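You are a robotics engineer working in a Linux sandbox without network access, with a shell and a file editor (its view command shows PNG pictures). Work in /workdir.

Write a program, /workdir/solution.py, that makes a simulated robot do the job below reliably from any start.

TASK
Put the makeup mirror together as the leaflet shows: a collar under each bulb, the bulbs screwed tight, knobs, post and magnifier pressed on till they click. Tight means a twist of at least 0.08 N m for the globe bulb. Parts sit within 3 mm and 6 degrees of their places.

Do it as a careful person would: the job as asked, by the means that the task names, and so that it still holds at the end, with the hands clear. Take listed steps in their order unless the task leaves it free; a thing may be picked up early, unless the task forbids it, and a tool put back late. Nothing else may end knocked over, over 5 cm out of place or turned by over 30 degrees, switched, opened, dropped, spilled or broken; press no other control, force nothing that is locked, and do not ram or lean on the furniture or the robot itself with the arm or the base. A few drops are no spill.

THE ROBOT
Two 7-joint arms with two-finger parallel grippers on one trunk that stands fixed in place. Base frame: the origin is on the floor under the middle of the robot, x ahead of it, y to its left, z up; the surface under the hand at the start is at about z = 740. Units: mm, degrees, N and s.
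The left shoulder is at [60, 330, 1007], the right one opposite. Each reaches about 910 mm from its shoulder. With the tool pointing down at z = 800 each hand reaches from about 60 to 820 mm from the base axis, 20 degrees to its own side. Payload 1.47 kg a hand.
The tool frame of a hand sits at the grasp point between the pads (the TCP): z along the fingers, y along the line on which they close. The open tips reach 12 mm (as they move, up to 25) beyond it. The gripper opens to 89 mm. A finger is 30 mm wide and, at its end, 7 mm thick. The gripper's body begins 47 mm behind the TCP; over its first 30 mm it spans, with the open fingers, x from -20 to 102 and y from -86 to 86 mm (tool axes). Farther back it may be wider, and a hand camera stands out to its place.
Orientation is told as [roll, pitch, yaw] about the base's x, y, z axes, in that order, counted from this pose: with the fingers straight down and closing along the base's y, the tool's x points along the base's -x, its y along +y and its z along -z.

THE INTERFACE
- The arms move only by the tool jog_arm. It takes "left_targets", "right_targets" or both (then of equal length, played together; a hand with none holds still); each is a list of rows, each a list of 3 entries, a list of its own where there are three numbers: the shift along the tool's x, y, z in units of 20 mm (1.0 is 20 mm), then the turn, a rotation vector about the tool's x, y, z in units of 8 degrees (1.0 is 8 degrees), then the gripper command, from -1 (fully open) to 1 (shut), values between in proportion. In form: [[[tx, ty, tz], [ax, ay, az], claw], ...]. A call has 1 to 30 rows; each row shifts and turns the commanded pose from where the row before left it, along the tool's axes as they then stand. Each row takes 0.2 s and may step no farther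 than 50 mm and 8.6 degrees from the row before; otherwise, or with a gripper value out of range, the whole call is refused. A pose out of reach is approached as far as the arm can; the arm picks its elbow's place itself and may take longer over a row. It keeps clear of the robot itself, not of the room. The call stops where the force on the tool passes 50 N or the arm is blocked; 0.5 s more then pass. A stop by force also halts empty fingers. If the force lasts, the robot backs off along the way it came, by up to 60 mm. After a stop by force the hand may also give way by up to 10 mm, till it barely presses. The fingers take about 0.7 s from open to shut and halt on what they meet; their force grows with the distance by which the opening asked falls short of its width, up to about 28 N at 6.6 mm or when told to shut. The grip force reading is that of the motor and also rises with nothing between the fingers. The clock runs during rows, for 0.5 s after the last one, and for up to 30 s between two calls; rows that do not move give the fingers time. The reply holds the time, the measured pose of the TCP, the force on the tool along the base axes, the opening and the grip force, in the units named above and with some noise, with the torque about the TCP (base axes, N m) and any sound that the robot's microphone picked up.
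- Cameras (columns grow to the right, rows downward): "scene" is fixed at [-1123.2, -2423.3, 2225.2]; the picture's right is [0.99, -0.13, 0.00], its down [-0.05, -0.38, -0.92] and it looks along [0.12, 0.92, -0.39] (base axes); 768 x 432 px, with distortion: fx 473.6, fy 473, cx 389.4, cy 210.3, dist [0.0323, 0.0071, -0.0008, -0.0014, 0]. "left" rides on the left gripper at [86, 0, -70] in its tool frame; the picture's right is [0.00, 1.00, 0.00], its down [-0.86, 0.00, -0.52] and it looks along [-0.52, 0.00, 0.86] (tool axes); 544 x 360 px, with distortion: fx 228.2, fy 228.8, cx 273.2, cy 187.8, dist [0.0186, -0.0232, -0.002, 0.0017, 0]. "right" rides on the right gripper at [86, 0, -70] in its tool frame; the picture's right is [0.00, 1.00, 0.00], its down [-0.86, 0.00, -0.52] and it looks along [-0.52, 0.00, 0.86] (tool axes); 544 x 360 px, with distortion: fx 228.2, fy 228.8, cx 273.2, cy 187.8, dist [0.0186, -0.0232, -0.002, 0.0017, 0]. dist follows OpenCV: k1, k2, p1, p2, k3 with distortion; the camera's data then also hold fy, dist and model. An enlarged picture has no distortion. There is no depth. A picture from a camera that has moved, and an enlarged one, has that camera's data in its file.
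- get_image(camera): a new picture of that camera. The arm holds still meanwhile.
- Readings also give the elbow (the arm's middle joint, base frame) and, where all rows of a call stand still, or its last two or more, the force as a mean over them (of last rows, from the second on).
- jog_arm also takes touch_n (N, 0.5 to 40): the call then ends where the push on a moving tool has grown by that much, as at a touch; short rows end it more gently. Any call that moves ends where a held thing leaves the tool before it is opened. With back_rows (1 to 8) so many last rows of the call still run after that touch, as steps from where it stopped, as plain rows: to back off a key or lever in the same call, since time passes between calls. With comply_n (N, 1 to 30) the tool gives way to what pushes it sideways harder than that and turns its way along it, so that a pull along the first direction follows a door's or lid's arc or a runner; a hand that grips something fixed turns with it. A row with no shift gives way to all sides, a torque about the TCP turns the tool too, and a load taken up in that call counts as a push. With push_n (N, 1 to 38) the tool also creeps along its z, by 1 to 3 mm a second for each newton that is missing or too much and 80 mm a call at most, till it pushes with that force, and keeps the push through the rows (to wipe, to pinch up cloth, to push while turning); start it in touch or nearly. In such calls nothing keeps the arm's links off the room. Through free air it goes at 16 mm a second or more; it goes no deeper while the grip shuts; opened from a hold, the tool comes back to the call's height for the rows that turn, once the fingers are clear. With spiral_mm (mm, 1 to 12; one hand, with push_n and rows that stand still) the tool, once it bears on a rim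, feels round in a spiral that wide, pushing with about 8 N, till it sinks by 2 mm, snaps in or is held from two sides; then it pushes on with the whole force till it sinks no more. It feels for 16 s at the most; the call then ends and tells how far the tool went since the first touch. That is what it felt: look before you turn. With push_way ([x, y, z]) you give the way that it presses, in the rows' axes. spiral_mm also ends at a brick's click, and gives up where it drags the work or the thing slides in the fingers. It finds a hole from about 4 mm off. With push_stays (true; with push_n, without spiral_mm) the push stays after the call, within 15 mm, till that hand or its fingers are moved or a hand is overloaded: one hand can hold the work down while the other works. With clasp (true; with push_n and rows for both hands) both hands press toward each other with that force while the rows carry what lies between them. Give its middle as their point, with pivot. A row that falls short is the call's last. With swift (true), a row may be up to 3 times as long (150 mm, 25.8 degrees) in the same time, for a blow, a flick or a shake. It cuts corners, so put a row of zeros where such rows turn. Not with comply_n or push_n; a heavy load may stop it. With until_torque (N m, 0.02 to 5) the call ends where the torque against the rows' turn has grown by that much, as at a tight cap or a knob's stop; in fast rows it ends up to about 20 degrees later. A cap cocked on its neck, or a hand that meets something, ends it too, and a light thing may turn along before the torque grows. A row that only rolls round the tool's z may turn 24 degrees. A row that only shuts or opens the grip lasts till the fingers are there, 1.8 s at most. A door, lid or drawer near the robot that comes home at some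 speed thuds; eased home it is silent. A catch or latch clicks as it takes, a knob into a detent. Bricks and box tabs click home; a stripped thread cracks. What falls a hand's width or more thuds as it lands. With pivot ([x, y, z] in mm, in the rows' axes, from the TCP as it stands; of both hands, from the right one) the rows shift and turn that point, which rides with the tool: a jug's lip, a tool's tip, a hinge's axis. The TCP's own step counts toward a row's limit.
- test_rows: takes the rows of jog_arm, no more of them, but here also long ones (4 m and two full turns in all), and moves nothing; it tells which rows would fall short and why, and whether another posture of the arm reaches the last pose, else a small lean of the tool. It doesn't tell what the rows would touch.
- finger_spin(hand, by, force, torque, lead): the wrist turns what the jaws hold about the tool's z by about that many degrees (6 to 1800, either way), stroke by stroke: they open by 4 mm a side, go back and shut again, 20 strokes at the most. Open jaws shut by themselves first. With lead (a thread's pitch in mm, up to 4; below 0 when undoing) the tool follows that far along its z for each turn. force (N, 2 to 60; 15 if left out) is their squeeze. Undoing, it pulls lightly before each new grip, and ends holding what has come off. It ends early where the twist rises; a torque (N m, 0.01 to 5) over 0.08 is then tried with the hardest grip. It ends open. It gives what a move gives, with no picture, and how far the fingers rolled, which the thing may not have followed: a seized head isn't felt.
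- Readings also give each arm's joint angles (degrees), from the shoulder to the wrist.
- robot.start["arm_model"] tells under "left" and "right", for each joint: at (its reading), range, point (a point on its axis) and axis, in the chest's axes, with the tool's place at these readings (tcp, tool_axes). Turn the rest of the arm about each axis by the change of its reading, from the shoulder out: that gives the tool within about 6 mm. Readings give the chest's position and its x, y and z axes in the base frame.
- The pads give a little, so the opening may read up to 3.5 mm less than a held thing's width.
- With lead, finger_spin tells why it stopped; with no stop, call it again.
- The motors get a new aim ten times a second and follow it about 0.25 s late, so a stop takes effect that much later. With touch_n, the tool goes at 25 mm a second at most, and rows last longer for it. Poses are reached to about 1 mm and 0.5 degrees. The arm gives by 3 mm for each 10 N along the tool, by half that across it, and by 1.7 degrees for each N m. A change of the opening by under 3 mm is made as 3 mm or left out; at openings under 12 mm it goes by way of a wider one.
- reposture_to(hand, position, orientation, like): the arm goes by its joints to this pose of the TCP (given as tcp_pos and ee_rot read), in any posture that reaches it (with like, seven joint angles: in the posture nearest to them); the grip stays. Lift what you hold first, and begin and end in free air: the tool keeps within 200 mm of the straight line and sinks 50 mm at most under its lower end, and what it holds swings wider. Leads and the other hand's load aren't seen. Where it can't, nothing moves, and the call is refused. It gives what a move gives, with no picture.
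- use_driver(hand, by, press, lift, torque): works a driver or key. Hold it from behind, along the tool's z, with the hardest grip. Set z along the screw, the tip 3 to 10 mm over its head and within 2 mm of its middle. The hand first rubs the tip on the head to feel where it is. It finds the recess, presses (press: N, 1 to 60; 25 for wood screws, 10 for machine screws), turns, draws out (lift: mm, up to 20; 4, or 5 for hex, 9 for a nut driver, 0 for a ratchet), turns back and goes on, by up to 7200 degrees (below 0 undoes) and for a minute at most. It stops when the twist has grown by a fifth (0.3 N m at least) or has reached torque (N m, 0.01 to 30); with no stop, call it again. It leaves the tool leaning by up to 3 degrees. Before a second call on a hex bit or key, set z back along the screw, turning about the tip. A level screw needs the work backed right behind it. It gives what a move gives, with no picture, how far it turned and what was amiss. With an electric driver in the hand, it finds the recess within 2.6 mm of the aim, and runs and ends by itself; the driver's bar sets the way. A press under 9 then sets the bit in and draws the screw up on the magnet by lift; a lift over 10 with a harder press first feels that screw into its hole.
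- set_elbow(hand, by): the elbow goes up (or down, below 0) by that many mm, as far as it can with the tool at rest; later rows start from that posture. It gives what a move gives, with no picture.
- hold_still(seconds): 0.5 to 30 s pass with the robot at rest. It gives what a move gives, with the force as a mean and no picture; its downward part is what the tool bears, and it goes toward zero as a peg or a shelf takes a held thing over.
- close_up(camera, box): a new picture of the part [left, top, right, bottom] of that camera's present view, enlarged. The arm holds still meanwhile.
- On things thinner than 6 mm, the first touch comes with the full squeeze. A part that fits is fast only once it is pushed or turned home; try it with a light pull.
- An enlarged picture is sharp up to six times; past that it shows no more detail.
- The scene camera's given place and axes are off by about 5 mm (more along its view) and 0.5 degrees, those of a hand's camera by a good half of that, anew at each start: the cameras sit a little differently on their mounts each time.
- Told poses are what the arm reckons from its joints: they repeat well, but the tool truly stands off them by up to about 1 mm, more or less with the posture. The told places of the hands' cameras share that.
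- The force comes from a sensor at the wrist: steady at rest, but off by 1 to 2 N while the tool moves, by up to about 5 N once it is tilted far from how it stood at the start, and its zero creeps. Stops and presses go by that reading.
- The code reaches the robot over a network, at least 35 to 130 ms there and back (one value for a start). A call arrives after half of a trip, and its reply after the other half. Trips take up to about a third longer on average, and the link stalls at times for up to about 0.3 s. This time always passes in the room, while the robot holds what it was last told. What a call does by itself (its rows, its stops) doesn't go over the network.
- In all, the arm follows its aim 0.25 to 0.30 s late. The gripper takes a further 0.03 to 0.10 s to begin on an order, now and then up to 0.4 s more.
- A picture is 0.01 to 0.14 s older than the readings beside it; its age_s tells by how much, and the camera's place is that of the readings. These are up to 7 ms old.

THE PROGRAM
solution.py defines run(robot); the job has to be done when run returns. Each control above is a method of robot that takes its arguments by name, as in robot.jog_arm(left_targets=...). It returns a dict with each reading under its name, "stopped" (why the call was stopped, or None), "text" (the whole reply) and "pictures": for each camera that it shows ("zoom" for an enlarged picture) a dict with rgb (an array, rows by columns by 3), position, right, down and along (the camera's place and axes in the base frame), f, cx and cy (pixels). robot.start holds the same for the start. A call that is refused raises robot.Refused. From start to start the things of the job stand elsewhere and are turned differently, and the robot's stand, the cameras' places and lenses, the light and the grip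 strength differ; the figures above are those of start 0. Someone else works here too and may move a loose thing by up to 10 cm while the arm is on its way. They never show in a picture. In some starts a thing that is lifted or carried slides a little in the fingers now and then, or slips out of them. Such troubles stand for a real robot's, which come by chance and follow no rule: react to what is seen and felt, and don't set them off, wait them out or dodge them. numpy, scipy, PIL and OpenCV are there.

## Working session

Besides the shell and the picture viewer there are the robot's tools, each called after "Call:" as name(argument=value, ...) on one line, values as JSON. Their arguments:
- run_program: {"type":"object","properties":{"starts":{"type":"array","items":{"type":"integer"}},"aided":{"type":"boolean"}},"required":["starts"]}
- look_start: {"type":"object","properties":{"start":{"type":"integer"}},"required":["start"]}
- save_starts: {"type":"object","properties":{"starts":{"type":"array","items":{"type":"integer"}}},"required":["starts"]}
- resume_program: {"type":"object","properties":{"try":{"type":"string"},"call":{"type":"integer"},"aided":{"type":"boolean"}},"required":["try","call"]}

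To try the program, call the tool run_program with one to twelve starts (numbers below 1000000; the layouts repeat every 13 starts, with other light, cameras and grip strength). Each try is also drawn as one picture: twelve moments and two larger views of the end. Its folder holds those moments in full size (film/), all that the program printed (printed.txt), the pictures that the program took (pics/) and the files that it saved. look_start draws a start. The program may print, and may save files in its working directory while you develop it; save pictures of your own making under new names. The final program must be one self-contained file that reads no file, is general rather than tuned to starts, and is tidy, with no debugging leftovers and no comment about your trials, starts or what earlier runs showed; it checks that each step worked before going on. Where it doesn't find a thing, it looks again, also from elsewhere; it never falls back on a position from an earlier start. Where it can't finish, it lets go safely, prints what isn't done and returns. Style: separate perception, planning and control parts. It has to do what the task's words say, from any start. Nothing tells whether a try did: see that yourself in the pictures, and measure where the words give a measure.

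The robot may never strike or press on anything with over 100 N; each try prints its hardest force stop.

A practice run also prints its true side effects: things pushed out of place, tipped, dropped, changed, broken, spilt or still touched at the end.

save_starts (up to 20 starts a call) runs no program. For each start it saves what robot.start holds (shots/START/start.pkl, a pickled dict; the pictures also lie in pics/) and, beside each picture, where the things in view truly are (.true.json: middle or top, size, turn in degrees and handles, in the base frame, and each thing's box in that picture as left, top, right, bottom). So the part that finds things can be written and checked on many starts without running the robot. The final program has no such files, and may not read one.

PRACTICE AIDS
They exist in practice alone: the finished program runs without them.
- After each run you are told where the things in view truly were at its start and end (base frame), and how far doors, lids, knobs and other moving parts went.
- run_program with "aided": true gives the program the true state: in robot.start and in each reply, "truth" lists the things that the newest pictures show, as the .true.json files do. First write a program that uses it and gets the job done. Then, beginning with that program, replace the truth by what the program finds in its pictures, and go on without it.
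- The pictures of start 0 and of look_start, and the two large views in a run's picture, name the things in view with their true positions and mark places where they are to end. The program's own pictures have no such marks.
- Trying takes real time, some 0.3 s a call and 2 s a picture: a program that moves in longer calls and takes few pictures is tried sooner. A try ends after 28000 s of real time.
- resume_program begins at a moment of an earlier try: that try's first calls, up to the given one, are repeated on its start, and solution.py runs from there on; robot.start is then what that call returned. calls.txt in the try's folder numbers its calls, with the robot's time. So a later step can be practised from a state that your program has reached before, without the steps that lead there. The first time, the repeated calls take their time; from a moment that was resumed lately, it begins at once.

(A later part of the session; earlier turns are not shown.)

```bash
cd /workdir; ls dev dev/src; wc -l dev/src/*; cat dev/src/32_space.py; cat dev/src/34_planner.py
```

```text
dev:
base.py
build.py
ed.py
exp1.py
exp2.py
kin0.py
lib.py
mont.py
mounts.pkl
pic.py
src
src_014
src_015

dev/src:
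00_head.py
01_dbg.py
10_shapes.py
12_hand.py
14_things.py
20_view.py
22_survey.py
24_scene.py
30_kinematics.py
32_space.py
34_planner.py
40_arm.py
42_job.py
   113 dev/src/00_head.py
     6 dev/src/01_dbg.py
   142 dev/src/10_shapes.py
    31 dev/src/12_hand.py
    82 dev/src/14_things.py
   268 dev/src/20_view.py
   146 dev/src/22_survey.py
   254 dev/src/24_scene.py
    62 dev/src/30_kinematics.py
    51 dev/src/32_space.py
   356 dev/src/34_planner.py
   220 dev/src/40_arm.py
   377 dev/src/42_job.py
  2108 total
class Space:
    """The heights of all that stands round the robot, widened by several margins."""
    GRID = Grid(1., *ROOM)
    MARGINS = {6: 0., 3: 0.5, 1: 1.6, 0: 5.}     # what it costs if the fingers keep no more than this to the side
    BODY, LINK = 9, 70

    def __init__(self, scene, shoulders, without=None):
        self.heights = cv2.resize(scene.room, self.GRID.shape[::-1], interpolation=cv2.INTER_NEAREST)
        for shoulder in shoulders:
            self.add(Box([-65, -65, 0], [65, 65, 40]), Pose(shoulder))
        for shape, pose in scene.solids(without):
            self.add(shape, pose)
        self.widened = {m: cv2.dilate(self.heights, self.GRID.disc(m)) for m in (*self.MARGINS, self.BODY)}
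        self.widened[self.LINK] = cv2.dilate(self.heights, np.ones((2 * self.LINK + 31,) * 2, np.uint8))

    def add(self, shape, pose):
        if isinstance(shape, Box):
            top = pose(shape.skin(1e4))
            corners = cv2.convexHull(np.stack(self.GRID.index(top)[::-1], -1).astype(np.int32))
            covered = cv2.fillConvexPoly(np.zeros_like(self.heights), corners, float(pose.p[2] + shape.high[2]))
            np.maximum(self.heights, covered, out=self.heights)
        else:
            skin = pose(shape.skin(0.7))
            np.maximum.at(self.heights, self.GRID.index(skin), skin[:, 2])

    def clearance(self, poses, points, margin):
        """How far the points, carried to each of the poses, stay above whatever lies within the margin of them."""
        frames = np.dstack([poses.R, poses.p - [*self.GRID.low, 0]]).astype(np.float32)
        points = np.c_[points, np.ones(len(points))].T.astype(np.float32)
        gaps = np.zeros(len(frames))
        for batch in batches(len(frames), 200):
            x, y, z = np.ascontiguousarray(frames[batch].swapaxes(0, 1)) @ points
            below = cv2.remap(self.widened[margin], y, x, cv2.INTER_NEAREST, borderMode=cv2.BORDER_REPLICATE)
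            gaps[batch] = (z - below).min(1)
        return gaps

    def hand_cost(self, tools, opening):
        """The risk of having the hand at each of these poses; infinite where it would touch something."""
        corners, fingers, rest = hand_points(round(opening))
        cost = np.full(len(tools.p), np.inf)
        fit = np.flatnonzero(self.clearance(tools, corners, 0) > 0.8)
        fit = fit[self.clearance(tools[fit], rest, self.BODY) > 5]
        for margin, risk in reversed(self.MARGINS.items()):
            fit = fit[self.clearance(tools[fit], fingers, margin) > 0.8]
            cost[fit] = risk
        return cost

    def links_cost(self, links):
        """The risk of having the elbow, forearm and wrist at these points."""
        clearance = (links[..., 2] - self.widened[self.LINK][self.GRID.index(links)]).min(-1) - self.LINK
        return np.where(clearance > 0, np.maximum(0, 1 - clearance / 40), np.inf)
SPINS = np.arange(0, 360, 15)
HOVER = 55.
FORWARD = turn(UP, 180) @ TOOL_DOWN
PARKING = {'left': Pose([270, 260, 1080], FORWARD), 'right': Pose([270, -300, 1080], FORWARD)}


@dataclass
class Move:
    """A pose for a hand to work at, and the posture in which the arm hovers over it."""
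    hand: str
    tool: Pose
    joints: np.ndarray
    opening: float
    cost: float


@dataclass
class Ratings:
    """The cost of each (place, grip, spin) for one hand."""
    hand: str
    tools: Pose
    cost: np.ndarray
    joints: np.ndarray
    openings: np.ndarray

    def move(self, index):
        return Move(self.hand, self.tools[index], self.joints[index], self.openings[index], self.cost[index])

    def best(self, place, grip):
        return self.move((place, grip, self.cost[place, grip].argmin()))


@dataclass
class Leg:
    """One carry: which thing is taken how, and where it is put."""
    cost: float = np.inf
    thing: Thing = None
    grip: Pose = None
    take: Move = None
    goal: Pose = None
    put: Move = None
    final: bool = False

    def __lt__(self, other):
        return self.cost < other.cost


@dataclass
class Offer:
    """The grips at which one hand can have one thing, what each costs, and how the thing is taken."""
    thing: Thing
    hand: str
    grips: Pose
    costs: np.ndarray
    takes: Ratings = None

    def leg(self, places, puts, chosen=slice(None), onward=0.):
        """The cheapest carry to one of the places, which `puts` rates for the chosen grips."""
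        totals = puts.cost.min(-1) + self.costs[chosen] + onward
        place, column = np.unravel_index(totals.argmin(), totals.shape)
        grip = np.arange(len(self.costs))[chosen][column]
        return Leg(totals.min(), self.thing, self.grips[grip], self.takes and self.takes.best(0, grip), places[place],
                   puts.best(place, column))


def pitched(pitch, skew=0):
    """How a part is turned in the hand: upright at pitch 0, its foot toward the camera above 0."""
    return turn([0, 1, 0], pitch) @ turn([1, 0, 0], 180 + skew)


@lru_cache(maxsize=None)
def grips_of(kind):
    """The poses in the hand at which a part may be held by its waist, and the risk of each."""
    tip = tip_depth(kind.width)
    patch = np.array([(x, 0, z) for x in (-3, 0, 3) for z in np.linspace(-5, 5, 11)])
    asides = {BULBS: (0, -5, 5), POSTS: (0, -1.5, 1.5, -3, 3, -6, 6, -9, 9, -12.5, 12.5)}.get(kind, (0, -9, 9))
    grips, risks = [], []
    for pitch in range(-120, 121, 10):
        skews = (0, -20, 20, -35, 35) if kind is BULBS and abs(pitch) > 30 else (0,)
        for skew, (rank, depth), aside in product(skews, enumerate(kind.depths), asides):
            waist = Pose([aside, 0, tip - depth], pitched(pitch, skew))
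            contact = waist(patch)
            cover = np.mean((contact[:, 2] < tip) & (np.abs(contact[:, 0]) < 15))
            hidden = kind in (BULBS, POSTS) and pitch < -5
            if cover > 0.45:
                grips.append(waist @ Pose([0, 0, -kind.waist]))
                risks.append(2.5 * (1 - cover) + 0.25 * rank + 0.04 * abs(aside) + abs(skew) / 15 + hidden)
    return Pose.stack(grips), np.array(risks)


@lru_cache(maxsize=None)
def end_grips_of(kind):
    """The same for a lying part that is taken by its two ends."""
    tip, centred = tip_depth(kind.shape.high), Pose(-kind.shape.middle)
    choices = list(product((-90, 90), enumerate(kind.depths[:2]), (0, -4, 4, -8, 8, -11, 11)))
    grips = [Pose([aside, 0, tip - depth], pitched(0, skew)) @ centred for skew, (_, depth), aside in choices]
    return Pose.stack(grips), np.array([2 + 0.5 * rank + 0.08 * abs(aside) for _, (rank, _), aside in choices])


def span(kind, grip):
    """How far a part that is held at this grip keeps the fingers apart."""
    return kind.shape.high if abs(grip.axis[1]) > 0.9 else kind.width


def levelled(pose):
    """The same place and axis, spun so that the y axis is level."""
    side = np.cross(UP, pose.axis)
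    side = unit(side if np.linalg.norm(side) > 0.05 else np.cross(pose.axis, [1., 0., 0.]))
    return Pose(pose.p, np.c_[np.cross(side, pose.axis), side, pose.axis])


def approach(tools):
    """The steepest way along which open fingers pass a part on both sides."""
    closing = tools.R[..., 1]
    return unit(UP - closing * closing[..., 2:])


def aligned(tool, grip, goal):
    """The pose nearest to `tool` that brings a part held at `grip` to the goal."""
    part = tool @ grip
    return tool.turned(swing(part.axis, goal.axis), part.p).shifted(goal.p - part.p)


class Planner:
    """Chooses hands, grips, postures and ways."""
    RESTAGING = 3.

    def __init__(self, scene, kinematics):
        self.scene, self.kinematics = scene, kinematics
        self.failures = []

    def space(self, without=None):
        return Space(self.scene, [k.shoulder for k in self.kinematics.values()], without)

    def postures(self, space, hand, tools, lift=0.):
        """For each tool pose the least cost of the arm, there and lifted, and the lifted posture."""
        kinematics = self.kinematics[hand]
        joints = kinematics.postures(tools)
        cost = kinematics.strain(joints)
        links = kinematics.forward(joints[np.isfinite(cost)])[1]
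        apart = np.linalg.norm((links[:, -1] - PARKING[HANDS[hand == 'left']].p) * [1, 1, 0.3], axis=-1)
        cost[np.isfinite(cost)] += np.where(apart > 230, space.links_cost(links), np.inf)
        if lift:
            joints = kinematics.postures(tools.shifted(lift * UP))
            cost = np.maximum(cost, kinematics.strain(joints))
        best = np.arange(len(cost)), cost.argmin(1)
        return cost[best], joints[best]

    def rate(self, space, hand, places, grips, width, slacks=((14, 0.), (7, 0.8))):
        """Rate the hand holding a part at each place, with each grip and at each spin about the part's axis."""
        frames = Pose.stack([levelled(place) for place in places])[:, None, None] @ Pose.spins(SPINS)
        tools = frames @ grips.inverse()[None, :, None]
        tilt = np.degrees(np.arccos(np.clip(-tools.R[..., 2, 2], -1, 1)))
        roll = np.degrees(np.arcsin(np.abs(np.clip(tools.R[..., 2, 1], -1, 1))))
        reach = np.linalg.norm(tools.p - 247 * tools.axis - self.kinematics[hand].shoulder, axis=-1)
        cost = np.where((tilt < 68) & (roll < 32) & (reach < 725), (tilt / 35) ** 2 + (roll / 14) ** 2, np.inf)
        joints, openings = np.zeros(cost.shape + (7,)), np.zeros(cost.shape)
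        live = np.isfinite(cost)
        cost[live] += 0.4 * space.hand_cost(tools[live], width)
        live = np.isfinite(cost)
        risks = np.array([space.hand_cost(tools[live], width + slack) + extra for slack, extra in slacks])
        cost[live] += risks.min(0)
        openings[live] = width + np.array(slacks)[risks.argmin(0), 0]
        live = np.isfinite(cost) & (roll > 6)
        cost[live] += space.hand_cost(tools[live].shifted(20 * approach(tools[live])), width + slacks[-1][0])
        live = np.argwhere(np.isfinite(cost))
        for batch in batches(len(live), 400):
            some = tuple(live[batch].T)
            strain, joints[some] = self.postures(space, hand, tools[some], HOVER)
            cost[some] += 0.5 * strain
        for failed_hand, failed in self.failures:
            distance, turned = tools.gap(failed)
            cost += 2.5 * ((distance < 40) & (turned < 25) & (failed_hand == hand))
        return Ratings(hand, tools, cost, joints, openings)

    def rate_seat(self, space, hand, kind, seat, grips):
        """Rate putting a part in its seat, which the fingers need not follow quite to the end."""
        ratings = self.rate(space, hand, [seat.shifted(kind.holds * UP), seat], grips, kind.width)
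        ratings.cost[0] += 0.6
        return ratings

    def carry(self, kind, seat, things):
        """The best first leg of bringing one of these things to a seat."""
        offers = []
        for thing in things:
            space, lying = self.space(without=thing), kind in (KNOBS, POSTS) and angle(thing.pose.axis, UP) > 60
            for hand, (grips, risks) in product(HANDS, [grips_of(kind)] + lying * [end_grips_of(kind)]):
                takes = self.rate(space, hand, [thing.pose], grips, span(kind, grips[0]))
                offers.append(Offer(thing, hand, grips, takes.cost[0].min(-1) + risks, takes))
        return self.choose(kind, seat, offers)

    def carry_on(self, thing, hand, grip, seat):
        """The best place for a thing that is held already."""
        return self.choose(thing.kind, seat, [Offer(thing, hand, Pose.stack([grip]), np.zeros(1))])

    def choose(self, kind, seat, offers):
        """Go straight to the seat if that is easy; else weigh it against setting the thing down on the way."""
        space, grips, best = self.space(), grips_of(kind)[0], Leg()
        ends = {hand: self.rate_seat(space, hand, kind, seat, grips) for hand in HANDS}
        for offer in offers:
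            usual = offer.grips is grips
            puts = ends[offer.hand] if usual else self.rate_seat(space, offer.hand, kind, seat, offer.grips)
            best = min(best, replace(offer.leg([seat, seat], puts), final=True))
        offers = sorted((offer for offer in offers if np.isfinite(offer.costs.min())), key=lambda o: o.costs.min())
        to_go = {hand: puts.cost.min((0, 2)) for hand, puts in ends.items()}
        for rank, rest in enumerate(kind.rests):
            places, toll = self.rest_places(space, kind, *rest), self.RESTAGING + 2 * rank
            if not offers or not places or best.cost < offers[0].costs.min() + toll + 2.5:
                break
            onward = toll + np.min([self.retake_costs(space, hand, kind, places, to_go[hand]) for hand in HANDS], 0)
            for offer in offers[:2]:
                few = self.few(space, kind, places[0], offer.grips, offer.costs)
                puts = self.rate(space, offer.hand, places, offer.grips[few], span(kind, offer.grips[0]))
                best = min(best, offer.leg(places, puts, few, onward[:, None]))
            for hand in HANDS if best.cost > 4 * self.RESTAGING and rest != kind.rests[-1] else ():
                puts = self.rate(space, hand, [places[onward.argmin()]], grips, kind.width)
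                to_go[hand] = np.minimum(to_go[hand], puts.cost.min((0, 2)) + onward.min())
        return best

    def retake_costs(self, space, hand, kind, places, to_go):
        """What it costs to take a part from each place and finish, given what finishing costs with each grip."""
        grips, risks = grips_of(kind)
        few = self.few(space, kind, places[0], grips, to_go + risks)
        return (self.rate(space, hand, places, grips[few], kind.width).cost.min(-1) + (to_go + risks)[few]).min(1)

    def set_down(self, thing, hand, grip):
        """The easiest place on the table for a thing that is held."""
        space, best = self.space(), Leg()
        places = [place for rest in thing.kind.rests for place in self.rest_places(space, thing.kind, *rest)]
        if places:
            puts = self.rate(space, hand, places, Pose.stack([grip]), span(thing.kind, grip))
            i = puts.cost.min(-1).argmin()
            best = Leg(puts.cost.min(), thing, grip, None, places[i], puts.best(i, 0))
        return best

    @staticmethod
    def few(space, kind, place, grips, costs):
        """Of the grips that leave the hand room at a resting place, the cheapest one of each of a few pitches."""
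        order = np.argsort(costs)[:np.isfinite(costs).sum()]
        room = [space.hand_cost(levelled(place) @ Pose(R=turn(UP, spin)) @ grips[order].inverse(), span(kind, grips[0]))
                for spin in (0, 90, 180, 270)]
        order = np.r_[order[np.isfinite(room).any(0)], costs.argmin()]
        first = np.unique(np.round(grips.axis[order], 2) + 0., axis=0, return_index=True)[1]
        return order[np.sort(first)[:7]]

    def rest_places(self, space, kind, tilt, height):
        """Poses on free, flat table at which a part can be set down and taken again."""
        xy = np.mgrid[300:720:20, -400:400:20].reshape(2, -1).T
        spots = np.c_[xy, self.scene.floor(np.c_[xy, np.zeros(len(xy))])]
        disc = np.array([r * leaning(90, a) for r in (0, 15, 30, 45, 60) for a in range(0, 360, 20)])
        around = spots[:, None] + disc
        free = (np.abs(space.widened[6][space.GRID.index(around)] - spots[:, 2:]) < 1).all(1) & (spots[:, 2] <= MAT_Z)
        free &= self.scene.table.covers(self.scene.mat.inverse()(around)).all(1)
        chosen = []
        for spot in sorted(spots[free], key=lambda s: math.hypot(s[0] - 420, s[1])):
            if len(chosen) < 8 and all(np.linalg.norm(spot - other) > 70 for other in chosen):
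                chosen.append(spot)
        return [resting(kind, spot + height * UP, leaning(tilt, heading))
                for spot in chosen for heading in range(0, 360 if tilt else 1, 30)]

    def press(self, thing):
        """How to press on the top of a part with the tips of the shut fingers."""
        pitches = np.arange(-30, 31, 10)
        tips = Pose.stack([Pose([15 * np.sign(pitch), 0, tip_depth(0)], pitched(pitch)) for pitch in pitches])
        top, space = thing.pose @ Pose([0, 0, thing.kind.shape.high]), self.space(without=thing)
        moves = []
        for hand in HANDS:
            ratings = self.rate(space, hand, [top.shifted(4 * UP)], tips, 0, slacks=((0, 0.),))
            ratings.cost += np.abs(pitches)[:, None] / 8
            moves += [ratings.best(0, i) for i in range(len(pitches))]
        move = min(moves, key=lambda m: m.cost)
        return replace(move, tool=move.tool.shifted(-4 * UP))

    def screw(self, bulb, seat):
        """Where to grip a bulb, were it seated, for clockwise strokes; and how long a stroke is."""
        waist = [0, 0, tip_depth(BULBS.width) - BULBS.depths[0]]
        grips = Pose.stack([Pose(waist, pitched(pitch)) @ Pose([0, 0, -BULBS.waist]) for pitch in range(-40, 41, 10)])
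        space, best, stroke = self.space(without=bulb), Move(None, None, None, 0, np.inf), 0
        for hand in HANDS:
            ratings = self.rate(space, hand, [seat], grips, BULBS.width, slacks=((12, 0.),))
            cost, joints = ratings.cost[0], ratings.joints[0, ..., 3:]
            smooth = np.abs(np.roll(joints, 1, 1) - joints).max(-1) < 60
            for steps in 11, 8, 6, 4, 2:
                passed = np.array([np.roll(cost, i, 1) for i in range(steps + 1)])
                totals = (passed.mean(0) + passed.max(0)) / 2 + 8 / steps
                totals[~np.all([np.roll(smooth, i, 1) for i in range(steps)], 0)] = np.inf
                grip, spin = np.unravel_index(totals.argmin(), totals.shape)
                if totals[grip, spin] < best.cost:
                    best = replace(ratings.move((0, grip, spin)), cost=totals[grip, spin])
                    stroke = steps * SPINS[1]
        return best, stroke

    def look(self, hand, mount, eye, target):
        """A pose at which the hand's camera is at `eye` and looks at the target."""
        headings, tools = np.array([0, -30, 30, -60, 60, -90, 90]), []
        for heading in headings:
            R = turn(UP, heading) @ FORWARD
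            R = swing(R @ mount.axis, np.subtract(target, eye)) @ R
            tools.append(Pose(eye - R @ mount.p, R))
        tools, space = Pose.stack(tools), self.space()
        cost, joints = self.postures(space, hand, tools)
        cost += np.abs(headings) / 15 + space.hand_cost(tools, OPEN)
        return Move(hand, tools[cost.argmin()], joints[cost.argmin()], OPEN, cost.min())

    def reach(self, hand, tool):
        """The move that brings the open hand to a pose in free air."""
        tools, space = Pose.stack([tool]), self.space()
        cost, joints = self.postures(space, hand, tools)
        return Move(hand, tool, joints[0], OPEN, cost[0] + space.hand_cost(tools, OPEN)[0])

    def sidesteps(self, tool, body):
        """A pose, and free ones near it from which the camera looks past the fingers differently."""
        way = unit(np.cross(tool.R[:, 1], UP))
        steps = [tool.shifted(far * way + high * UP) for far, high in ((30, 5), (50, 20), (0, 40), (-30, 20))]
        room = self.space().clearance(Pose.stack(steps), body, Space.BODY)
        return [tool] + [step for step, gap in zip(steps, room) if gap > 8]

    def waypoints(self, space, hand, start, end):
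        """Postures in free air that may help on the way between two postures."""
        kinematics, stops = self.kinematics[hand], []
        for joints in start, end, (start + end) / 2:
            tool = kinematics.forward(joints)[0]
            inward = unit((kinematics.shoulder - tool.p) * [1, 1, 0])
            upright = swing(tool.axis, -UP) @ tool.R
            tools = [tool.shifted(rise * UP + back_off * inward) for rise, back_off in ((60, 0), (120, 50), (200, 130))]
            tools += [Pose(tools[-1].p, upright), Pose([430, 0.45 * kinematics.shoulder[1], 990], upright)]
            for options in kinematics.postures(Pose.stack(tools)):
                change = np.abs(options - joints).sum(1) / 30 + kinematics.strain(options)
                stops += [options[np.nanargmin(change)]] if np.isfinite(change).any() else []
        homes = Pose.stack([Pose([x, kinematics.shoulder[1] * share, 1020], FORWARD)
                            for x, share in ((450, 0.4), (350, 0.7))])
        return stops + [joints for cost, joints in zip(*self.postures(space, hand, homes)) if np.isfinite(cost)]

    def routes(self, hand, start, end, body):
        """Free ways between two postures, shortest first, as the postures to pass; `body` outlines the hand."""
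        kinematics, space = self.kinematics[hand], self.space()
        stops = [start, end] + self.waypoints(space, hand, start, end)
        lengths = np.abs(np.array(stops)[:, None] - stops).max(-1) + 30

        @lru_cache(maxsize=None)
        def free(a, b):
            steps = int(lengths[a, b] / 2)
            tools, links = kinematics.forward(np.linspace(stops[a], stops[b], steps))
            room = np.c_[np.minimum(space.clearance(tools, body, space.BODY) - 18, 0),
                         np.where(np.isfinite(space.links_cost(links)), 0, -100)]
            bearable = np.minimum(room[0] * (a == 0), room[-1] * (b == 1)) - 2
            stray = np.linalg.norm(tools.p - np.linspace(tools.p[0], tools.p[-1], steps), axis=1)
            dip = tools.p[[0, -1], 2].min() - tools.p[:, 2].min()
            return (room >= bearable).all() and stray.max() < 170 and dip < 40

        ways = [(0, *via, 1) for count in range(4) for via in permutations(range(2, len(stops)), count)]
        for way in sorted(ways, key=lambda w: lengths[w[:-1], w[1:]].sum()):
            if all(free(a, b) for a, b in zip(way, way[1:])):
                yield [stops[i] for i in way[1:-1]]
```

```bash
cd /workdir; cat dev/src/30_kinematics.py; cat /tmp/p5.py; cat /tmp/t8.py; cat dev/lib.py
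```

```text
# ------------------------------------------------------------------ planning

class Kinematics:
    """Closed-form kinematics of one arm; its joints turn about z, y, z, y, z, y, z in turn."""
    LAST_JOINT = np.radians(np.arange(-168, 169, 8.))

    def __init__(self, model, chest):
        R, shift, points, axes = np.eye(3), np.zeros(3), [], []
        for point, axis, reading in zip(np.array(model['point']), np.array(model['axis']), model['at']):
            points.append(R @ point + shift)
            axes.append(R @ axis)
            undo = turn(axis, -reading)
            shift, R = shift + R @ (point - undo @ point), R @ undo
        flat = np.array([1., 0., 1.])
        self.shoulder = points[1] + chest
        self.upper, self.fore = (points[3] - points[1]) * flat, (points[5] - points[3]) * flat
        self.spine = [(0, 65, 0), (0, -20, 0)] + [self.fore * [1, 0, share] for share in (0, 0.5, 1)]
        self.hand = (R @ model['tcp'] + shift - points[5]) * flat
        self.flange = np.round(R @ np.array(model['tool_axes']).T)
        self.sign = np.round(np.sum(axes, 1))
        self.low, self.high = np.array(model['range'], float).T

    def forward(self, joints):
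        """The tool's pose, and points along the elbow's housing and the forearm, the last one at the wrist."""
        a = np.moveaxis(np.radians(joints * self.sign), -1, 0)
        upper = about(2, a[0]) @ about(1, a[1]) @ about(2, a[2])
        fore = upper @ about(1, a[3])
        hand = fore @ about(2, a[4]) @ about(1, a[5])
        links = Pose(self.shoulder + upper @ self.upper, fore)(self.spine)
        return Pose(links[..., -1, :] + hand @ self.hand, hand @ about(2, a[6]) @ self.flange), links

    def postures(self, tools):
        """The joint angles for an array of tool poses, indexed (pose, choice); NaN where there are none."""
        hand = (tools.R @ self.flange.T)[:, None] @ about(2, -self.LAST_JOINT)
        reach = tools.p[:, None] - hand @ self.hand - self.shoulder
        upper, fore = np.linalg.norm(self.upper), np.linalg.norm(self.fore)
        straight = math.atan2(*self.upper[::2]) - math.atan2(*self.fore[::2])
        joints = []
        with np.errstate(invalid='ignore'):
            a4 = straight + np.arccos(((reach * reach).sum(-1) - upper ** 2 - fore ** 2) / (2 * upper * fore))
            in_fore, in_hand = about(1, -a4) @ self.upper + self.fore, rotate(back(hand), reach)
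            bend = np.arccos(in_fore[..., 2] / np.hypot(in_hand[..., 0], in_hand[..., 2]))
            for side in (1, -1):
                a6 = side * bend - np.arctan2(in_hand[..., 0], in_hand[..., 2])
                R = hand @ about(1, -a6)
                d = rotate(back(R), reach) * np.sign(in_fore[..., :1])
                a5 = np.arctan2(-d[..., 1], d[..., 0])
                R = R @ about(2, -a5) @ about(1, -a4)
                s = np.where(R[..., 2, 0] > 0, -1, 1)
                a1, a3 = np.arctan2(s * R[..., 1, 2], s * R[..., 0, 2]), np.arctan2(s * R[..., 2, 1], -s * R[..., 2, 0])
                a2, a7 = s * np.arccos(np.clip(R[..., 2, 2], -1, 1)), np.broadcast_to(self.LAST_JOINT, a1.shape)
                joints.append(np.stack([a1, a2, a3, a4, a5, a6, a7], -1))
        return (np.degrees(np.concatenate(joints, 1)) * self.sign + 180) % 360 - 180

    def strain(self, joints):
        """How awkward postures are: near a limit, twisted or stretched. Infinite where they can't be used."""
        room = np.minimum(joints - self.low, self.high - joints)
        cost = (np.maximum(0, 22 - room) ** 2).sum(-1) / 150 + (np.maximum(0, 62 - joints[..., 3]) / 12) ** 2
        cost += ((joints[..., [0, 2, 4]] / [140, 60, 80]) ** 2).sum(-1)
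        return np.where((room.min(-1) > 5) & (joints[..., 3] > 38), cost, np.inf)


exec(open('/workdir/dev/lib.py').read())
for n,d in enumerate(sorted(glob.glob('/workdir/shots/*'))):
    st=pickle.load(open(d+'/start.pkl','rb')); C=Scene(); P=Planner(C,{h:Kinematics(st['arm_model'][h],np.array(st['chest position'])) for h in HANDS})
    J={h:np.array(st[h+'_joint angles']) for h in HANDS}; body=np.vstack(hand_points(89)); o=''
    def go(m):
        r=next(P.routes(m.hand,J[m.hand],m.joints,body),None); 
        path=[J[m.hand]]+(r or [])+[m.joints]; L=np.vstack([P.kinematics[m.hand].forward(np.linspace(a,b,20))[1] for a,b in zip(path,path[1:])]); J[m.hand]=m.joints
        return ' %s%.1f/%s'%(m.hand[0],m.cost,'X' if r is None else len(r))+('(%.0f,%.0f)'%(L[0,:,1].max(),L[...,1].max()) if m.hand=='left' else '')
    o+=go(P.reach('left',PARKING['left']))
    for h,ss in Job.STATIONS.items():
        for e,t in ss[:9 if n==0 else 1]: o+=go(P.look(h,NOM,np.array(e),np.array(t)))
    print(d.split('/')[-1],np.round(st['left_tcp_pos']),np.round(st['right_tcp_pos']),o)
exec(open('/workdir/dev/lib.py').read())
os.chdir('/tmp'); QUIET=True
def gd(k,g):
    w=g([0,0,k.waist]); return 'p%.0f%s x%.0f d%.0f'%(math.degrees(math.atan2(-g.axis[0],-g.axis[2])),'s%.0f'%math.degrees(math.asin(np.clip(g.axis[1],-1,1))) if abs(g.axis[1])>.1 else '',w[0],tip_depth(k.width)-w[2])
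only=os.environ.get('ONLY','')
for s in [int(a) for a in sys.argv[1:]]:
    C=scene_of(s); P=Planner(C,kins()); t=time.time(); print('==',s,s%13)
    for ss,c,h in (43,[583.3,-246.3,758],42),(50,[554,-173.5,758],-58):
        if ss==s and C.missing(POSTS): C.add(Thing(POSTS,Pose.along(np.array(c)-17*leaning(90,h),leaning(90,h))))
    J={h:P.reach(h,PARKING[h]).joints for h in HANDS}; PK=dict(J)
    def go(m,load=None):
        o=''
        for h,j,op,ld in (HANDS[m.hand=='left'],PK[HANDS[m.hand=='left']],50,None),(m.hand,m.joints,m.opening,load):
            if J[h] is j: continue
            body=np.vstack(list(hand_points(round(op)))+([ld[1](ld[0].shape.skin(5))] if ld else []))
            r=next(P.routes(h,J[h],j,body),None)
            if r is None: o+='!ROUTE'; pickle.dump((h,J[h],j,body,[(t.kind.name,t.pose.p,t.pose.R) for t in C.things]),open(f'/tmp/route{s}.pkl','wb'))
            elif len(r)>1: o+='~%d'%len(r)
            J[h]=j
        return o
    for k in LEAFLET_ORDER:
        seats=sorted([x for x in C.seats if x.kind is k],key=lambda x:-min(np.linalg.norm(C.place(x).p-K.shoulder) for K in P.kinematics.values()))
        out=[]
        for seat in seats:
            o=''
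            if only and k.name not in only:
                if C.loose(k): seat.thing=C.loose(k)[0]; seat.thing.pose=C.place(seat); seat.done=True
                continue
            for n in range(4):
                if not C.loose(k): break
                L=P.carry(k,C.place(seat),C.loose(k))
                if not np.isfinite(L.cost): o+='FAIL'; break
                o+=go(L.take); C.things.remove(L.thing); o+=go(replace(L.put,opening=k.width),(k,L.grip)); C.things.append(L.thing)
                o+='%s%.1f%s%s'%(L.take.hand[0],L.cost,'[%s]'%gd(k,L.grip) if L.cost>3 or not L.final else '','' if L.final else '>%.0f>'%angle(L.goal.axis,UP))
                L.thing.pose=L.goal
                if L.final:
                    seat.thing=L.thing; seat.done=True
                    if k is BULBS: m,st=P.screw(L.thing,L.goal); o+='S%d/%.0f'%(st,angle(m.tool.axis,-UP) if m.hand else -1); o+=go(m) if m.hand else 'FAIL'
                    elif k is not COLLARS: m=P.press(L.thing); o+='P%.0f'%(m.cost)+go(m)
                    break
            out.append(o)
        if out: print(k.name[:3],' | '.join(out))
    print(round(time.time()-t),'s')
import glob,json,pickle,os,sys
_src=''.join(open(f).read() for f in sorted(glob.glob('/workdir/dev/src/*.py')))
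open('/tmp/all_src.py','w').write(_src)
exec(compile(_src,'/tmp/all_src.py','exec'))
NOM=Pose([86,0,-70],Rotation.from_matrix(np.array([[0,1,0],[-.856,0,-.517],[-.517,0,.856]]).T).as_matrix())
def loadpic(png):
    d=json.load(open(png[:-4]+'.json')); d['rgb']=cv2.imread(png)[:,:,::-1].copy(); return d
def overlay(view,items,scale=1,crop=None):
    im=cv2.resize(view.rgb[:,:,::-1],None,fx=scale,fy=scale,interpolation=cv2.INTER_CUBIC).copy(); allp=[]
    for it in items:
        o=Outline(view,it[0],it[1],screens=it[2] if len(it)>2 else ())
        if len(o.points)<2: continue
        off,w,_=o.match(.2)
        for (u,v),ww in zip((o.pixels+.5)*scale-.5,w): cv2.circle(im,(int(round(u)),int(round(v))),1,(0,255,0) if ww>.4 else (0,0,255),-1); allp.append((u,v))
    if crop and allp:
        a=np.array(allp); lo=np.maximum(a.min(0)-crop,0).astype(int); hi=(a.max(0)+crop).astype(int); im=im[lo[1]:hi[1],lo[0]:hi[0]]
    return im[::-1,::-1].copy()
def sheet(ims,cols,out='/tmp/z.png',cell=(400,330),labels=None):
    cs=[]
    for i,im in enumerate(ims):
        s=min(cell[0]/im.shape[1],cell[1]/im.shape[0]); im=cv2.resize(im,None,fx=s,fy=s,interpolation=cv2.INTER_AREA); c=np.zeros((cell[1],cell[0],3),np.uint8); c[:im.shape[0],:im.shape[1]]=im[:cell[1],:cell[0]]
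        if labels: cv2.putText(c,str(labels[i]),(3,cell[1]-6),0,.45,(0,255,255),1)
        cs.append(c)
    while len(cs)%cols: cs.append(cs[0]*0)
    cv2.imwrite(out,np.vstack([np.hstack(cs[i:i+cols]) for i in range(0,len(cs),cols)]))
def V(png,op=89): return View(loadpic(png),NOM,NOM,op)
def tune(d,ev,steps=(1,.5,.2,.2,.1),keys=None):
    s,fs=ev(d,None)
    for st in steps:
        for key in keys or d:
            for sg in (1,-1):
                while True:
                    e=dict(d); e[key]=round(d[key]+sg*st,2)
                    try: s2,f2=ev(e,fs)
                    except Exception: break
                    if s2<=s: break
                    d,s,fs=e,s2,f2
    return d,s,fs
STARTS=[26,27,28,29,30,31,33,34,35,36,37,38]
def data(s): return pickle.load(open(f'/workdir/runs/012_start{s}/data.pkl','rb'))
def told(D,h):
    st=D['start']; return Pose(st[h+'_tcp_pos'],Rotation.from_euler('xyz',st[h+'_ee_rot'],degrees=True).as_matrix()@TOOL_DOWN).inverse()@camera_pose(st['pictures'][h])
np.set_printoptions(precision=2,suppress=True,linewidth=200)
def calib(vs):
    sh=FINGER_EDGES; sw=[Sweep(v,v.tool.p) for v in vs]; out=[]
    for dz in (-6,-3,0,3,6):
        st=vs[0].tool.shifted(dz*unit(vs[0].tool.p-vs[0].camera.p))
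        p=np.mean([s.best(sh,st,9,spacing=.8).pose.p for s in sw],0)
        out.append(fit_contour(vs,sh,Pose(p,st.R),4,.35,widths=(2,1.5,1,.6,.3,.2,.15),spin=.35))
    f=max(out,key=lambda f:f.score); return f.pose.inverse()@vs[0].camera
def load(s):
    D=data(s); D['told']={h:told(D,h) for h in HANDS}; D['mount']={h:Pose(*m) for h,m in pickle.load(open('/workdir/dev/mounts.pkl','rb'))[s].items()}
    D['V']=lambda p,h: View(p,D['told'][h],D['mount'][h],89,h)
    for v in D['views']: v['v']=D['V'](v['pic'],v['hand'])
    M=[t for t in D['truth'] if t['name']=='makeup mirror'][0]; D['M']=Pose([*M['centre'][:2],775],turn(UP,M['yaw']))
    return D
def scene_of(s):
    d=pickle.load(open(f'/tmp/scene{s}.pkl','rb')); C=Scene(); C.room=cv2.resize(d['room'].astype(np.float32),C.GRID.shape[::-1],interpolation=cv2.INTER_NEAREST); C.table=Box(*d['table'])
    for k,v in d['poses'].items(): setattr(C,k,Pose(*v))
    K={k.name:k for k in LEAFLET_ORDER}
    for n,p,R in d['things']: C.add(Thing(K[n],Pose(p,R)))
    return C
def kins():
    st=pickle.load(open('/workdir/shots/0/start.pkl','rb')); return {h:Kinematics(st['arm_model'][h],np.array(st['chest position'])) for h in HANDS}
def survey_of(run,n=1):
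    vs=[]
    for h,rgb,tp,tR,cp,cR,f,c,d in pickle.load(open(f'/workdir/runs/{run}/survey{n}.pkl','rb')):
        m=Pose(tp,tR).inverse()@Pose(cp,cR)
        vs.append(View(dict(rgb=rgb,position=cp,right=cR[:,0],down=cR[:,1],along=cR[:,2],f=f[0],fy=f[1],cx=c[0],cy=c[1],dist=d),m,m,89,h))
    return Survey(vs)
def run_pics(run):
    run='/workdir/runs/'+run
    calls=[l.split() for l in open(run+'/calls.txt') if l[0].isdigit()]
    nums=[(int(c[0]),c[3]) for c in calls if c[3] in('close_up','get_image')]
    ps=sorted((p for p in glob.glob(run+'/pics/*.png') if not p.split('/')[-1].startswith('000')),key=lambda p:int(p.split('/')[-1].split('_')[0]))
    return [(n,k,p) for (n,k),p in zip(nums,ps)]
def run_view(run,png,op=89,hand=None):
    M=pickle.load(open(f'/workdir/runs/{run}/mounts.pkl','rb')); pic=loadpic(png)
    hand=hand or pic.get('camera') or pic.get('of')
    m=M[hand]; return View(pic,Pose(m[0],m[1]),Pose(m[2],m[3]),op,hand)
```

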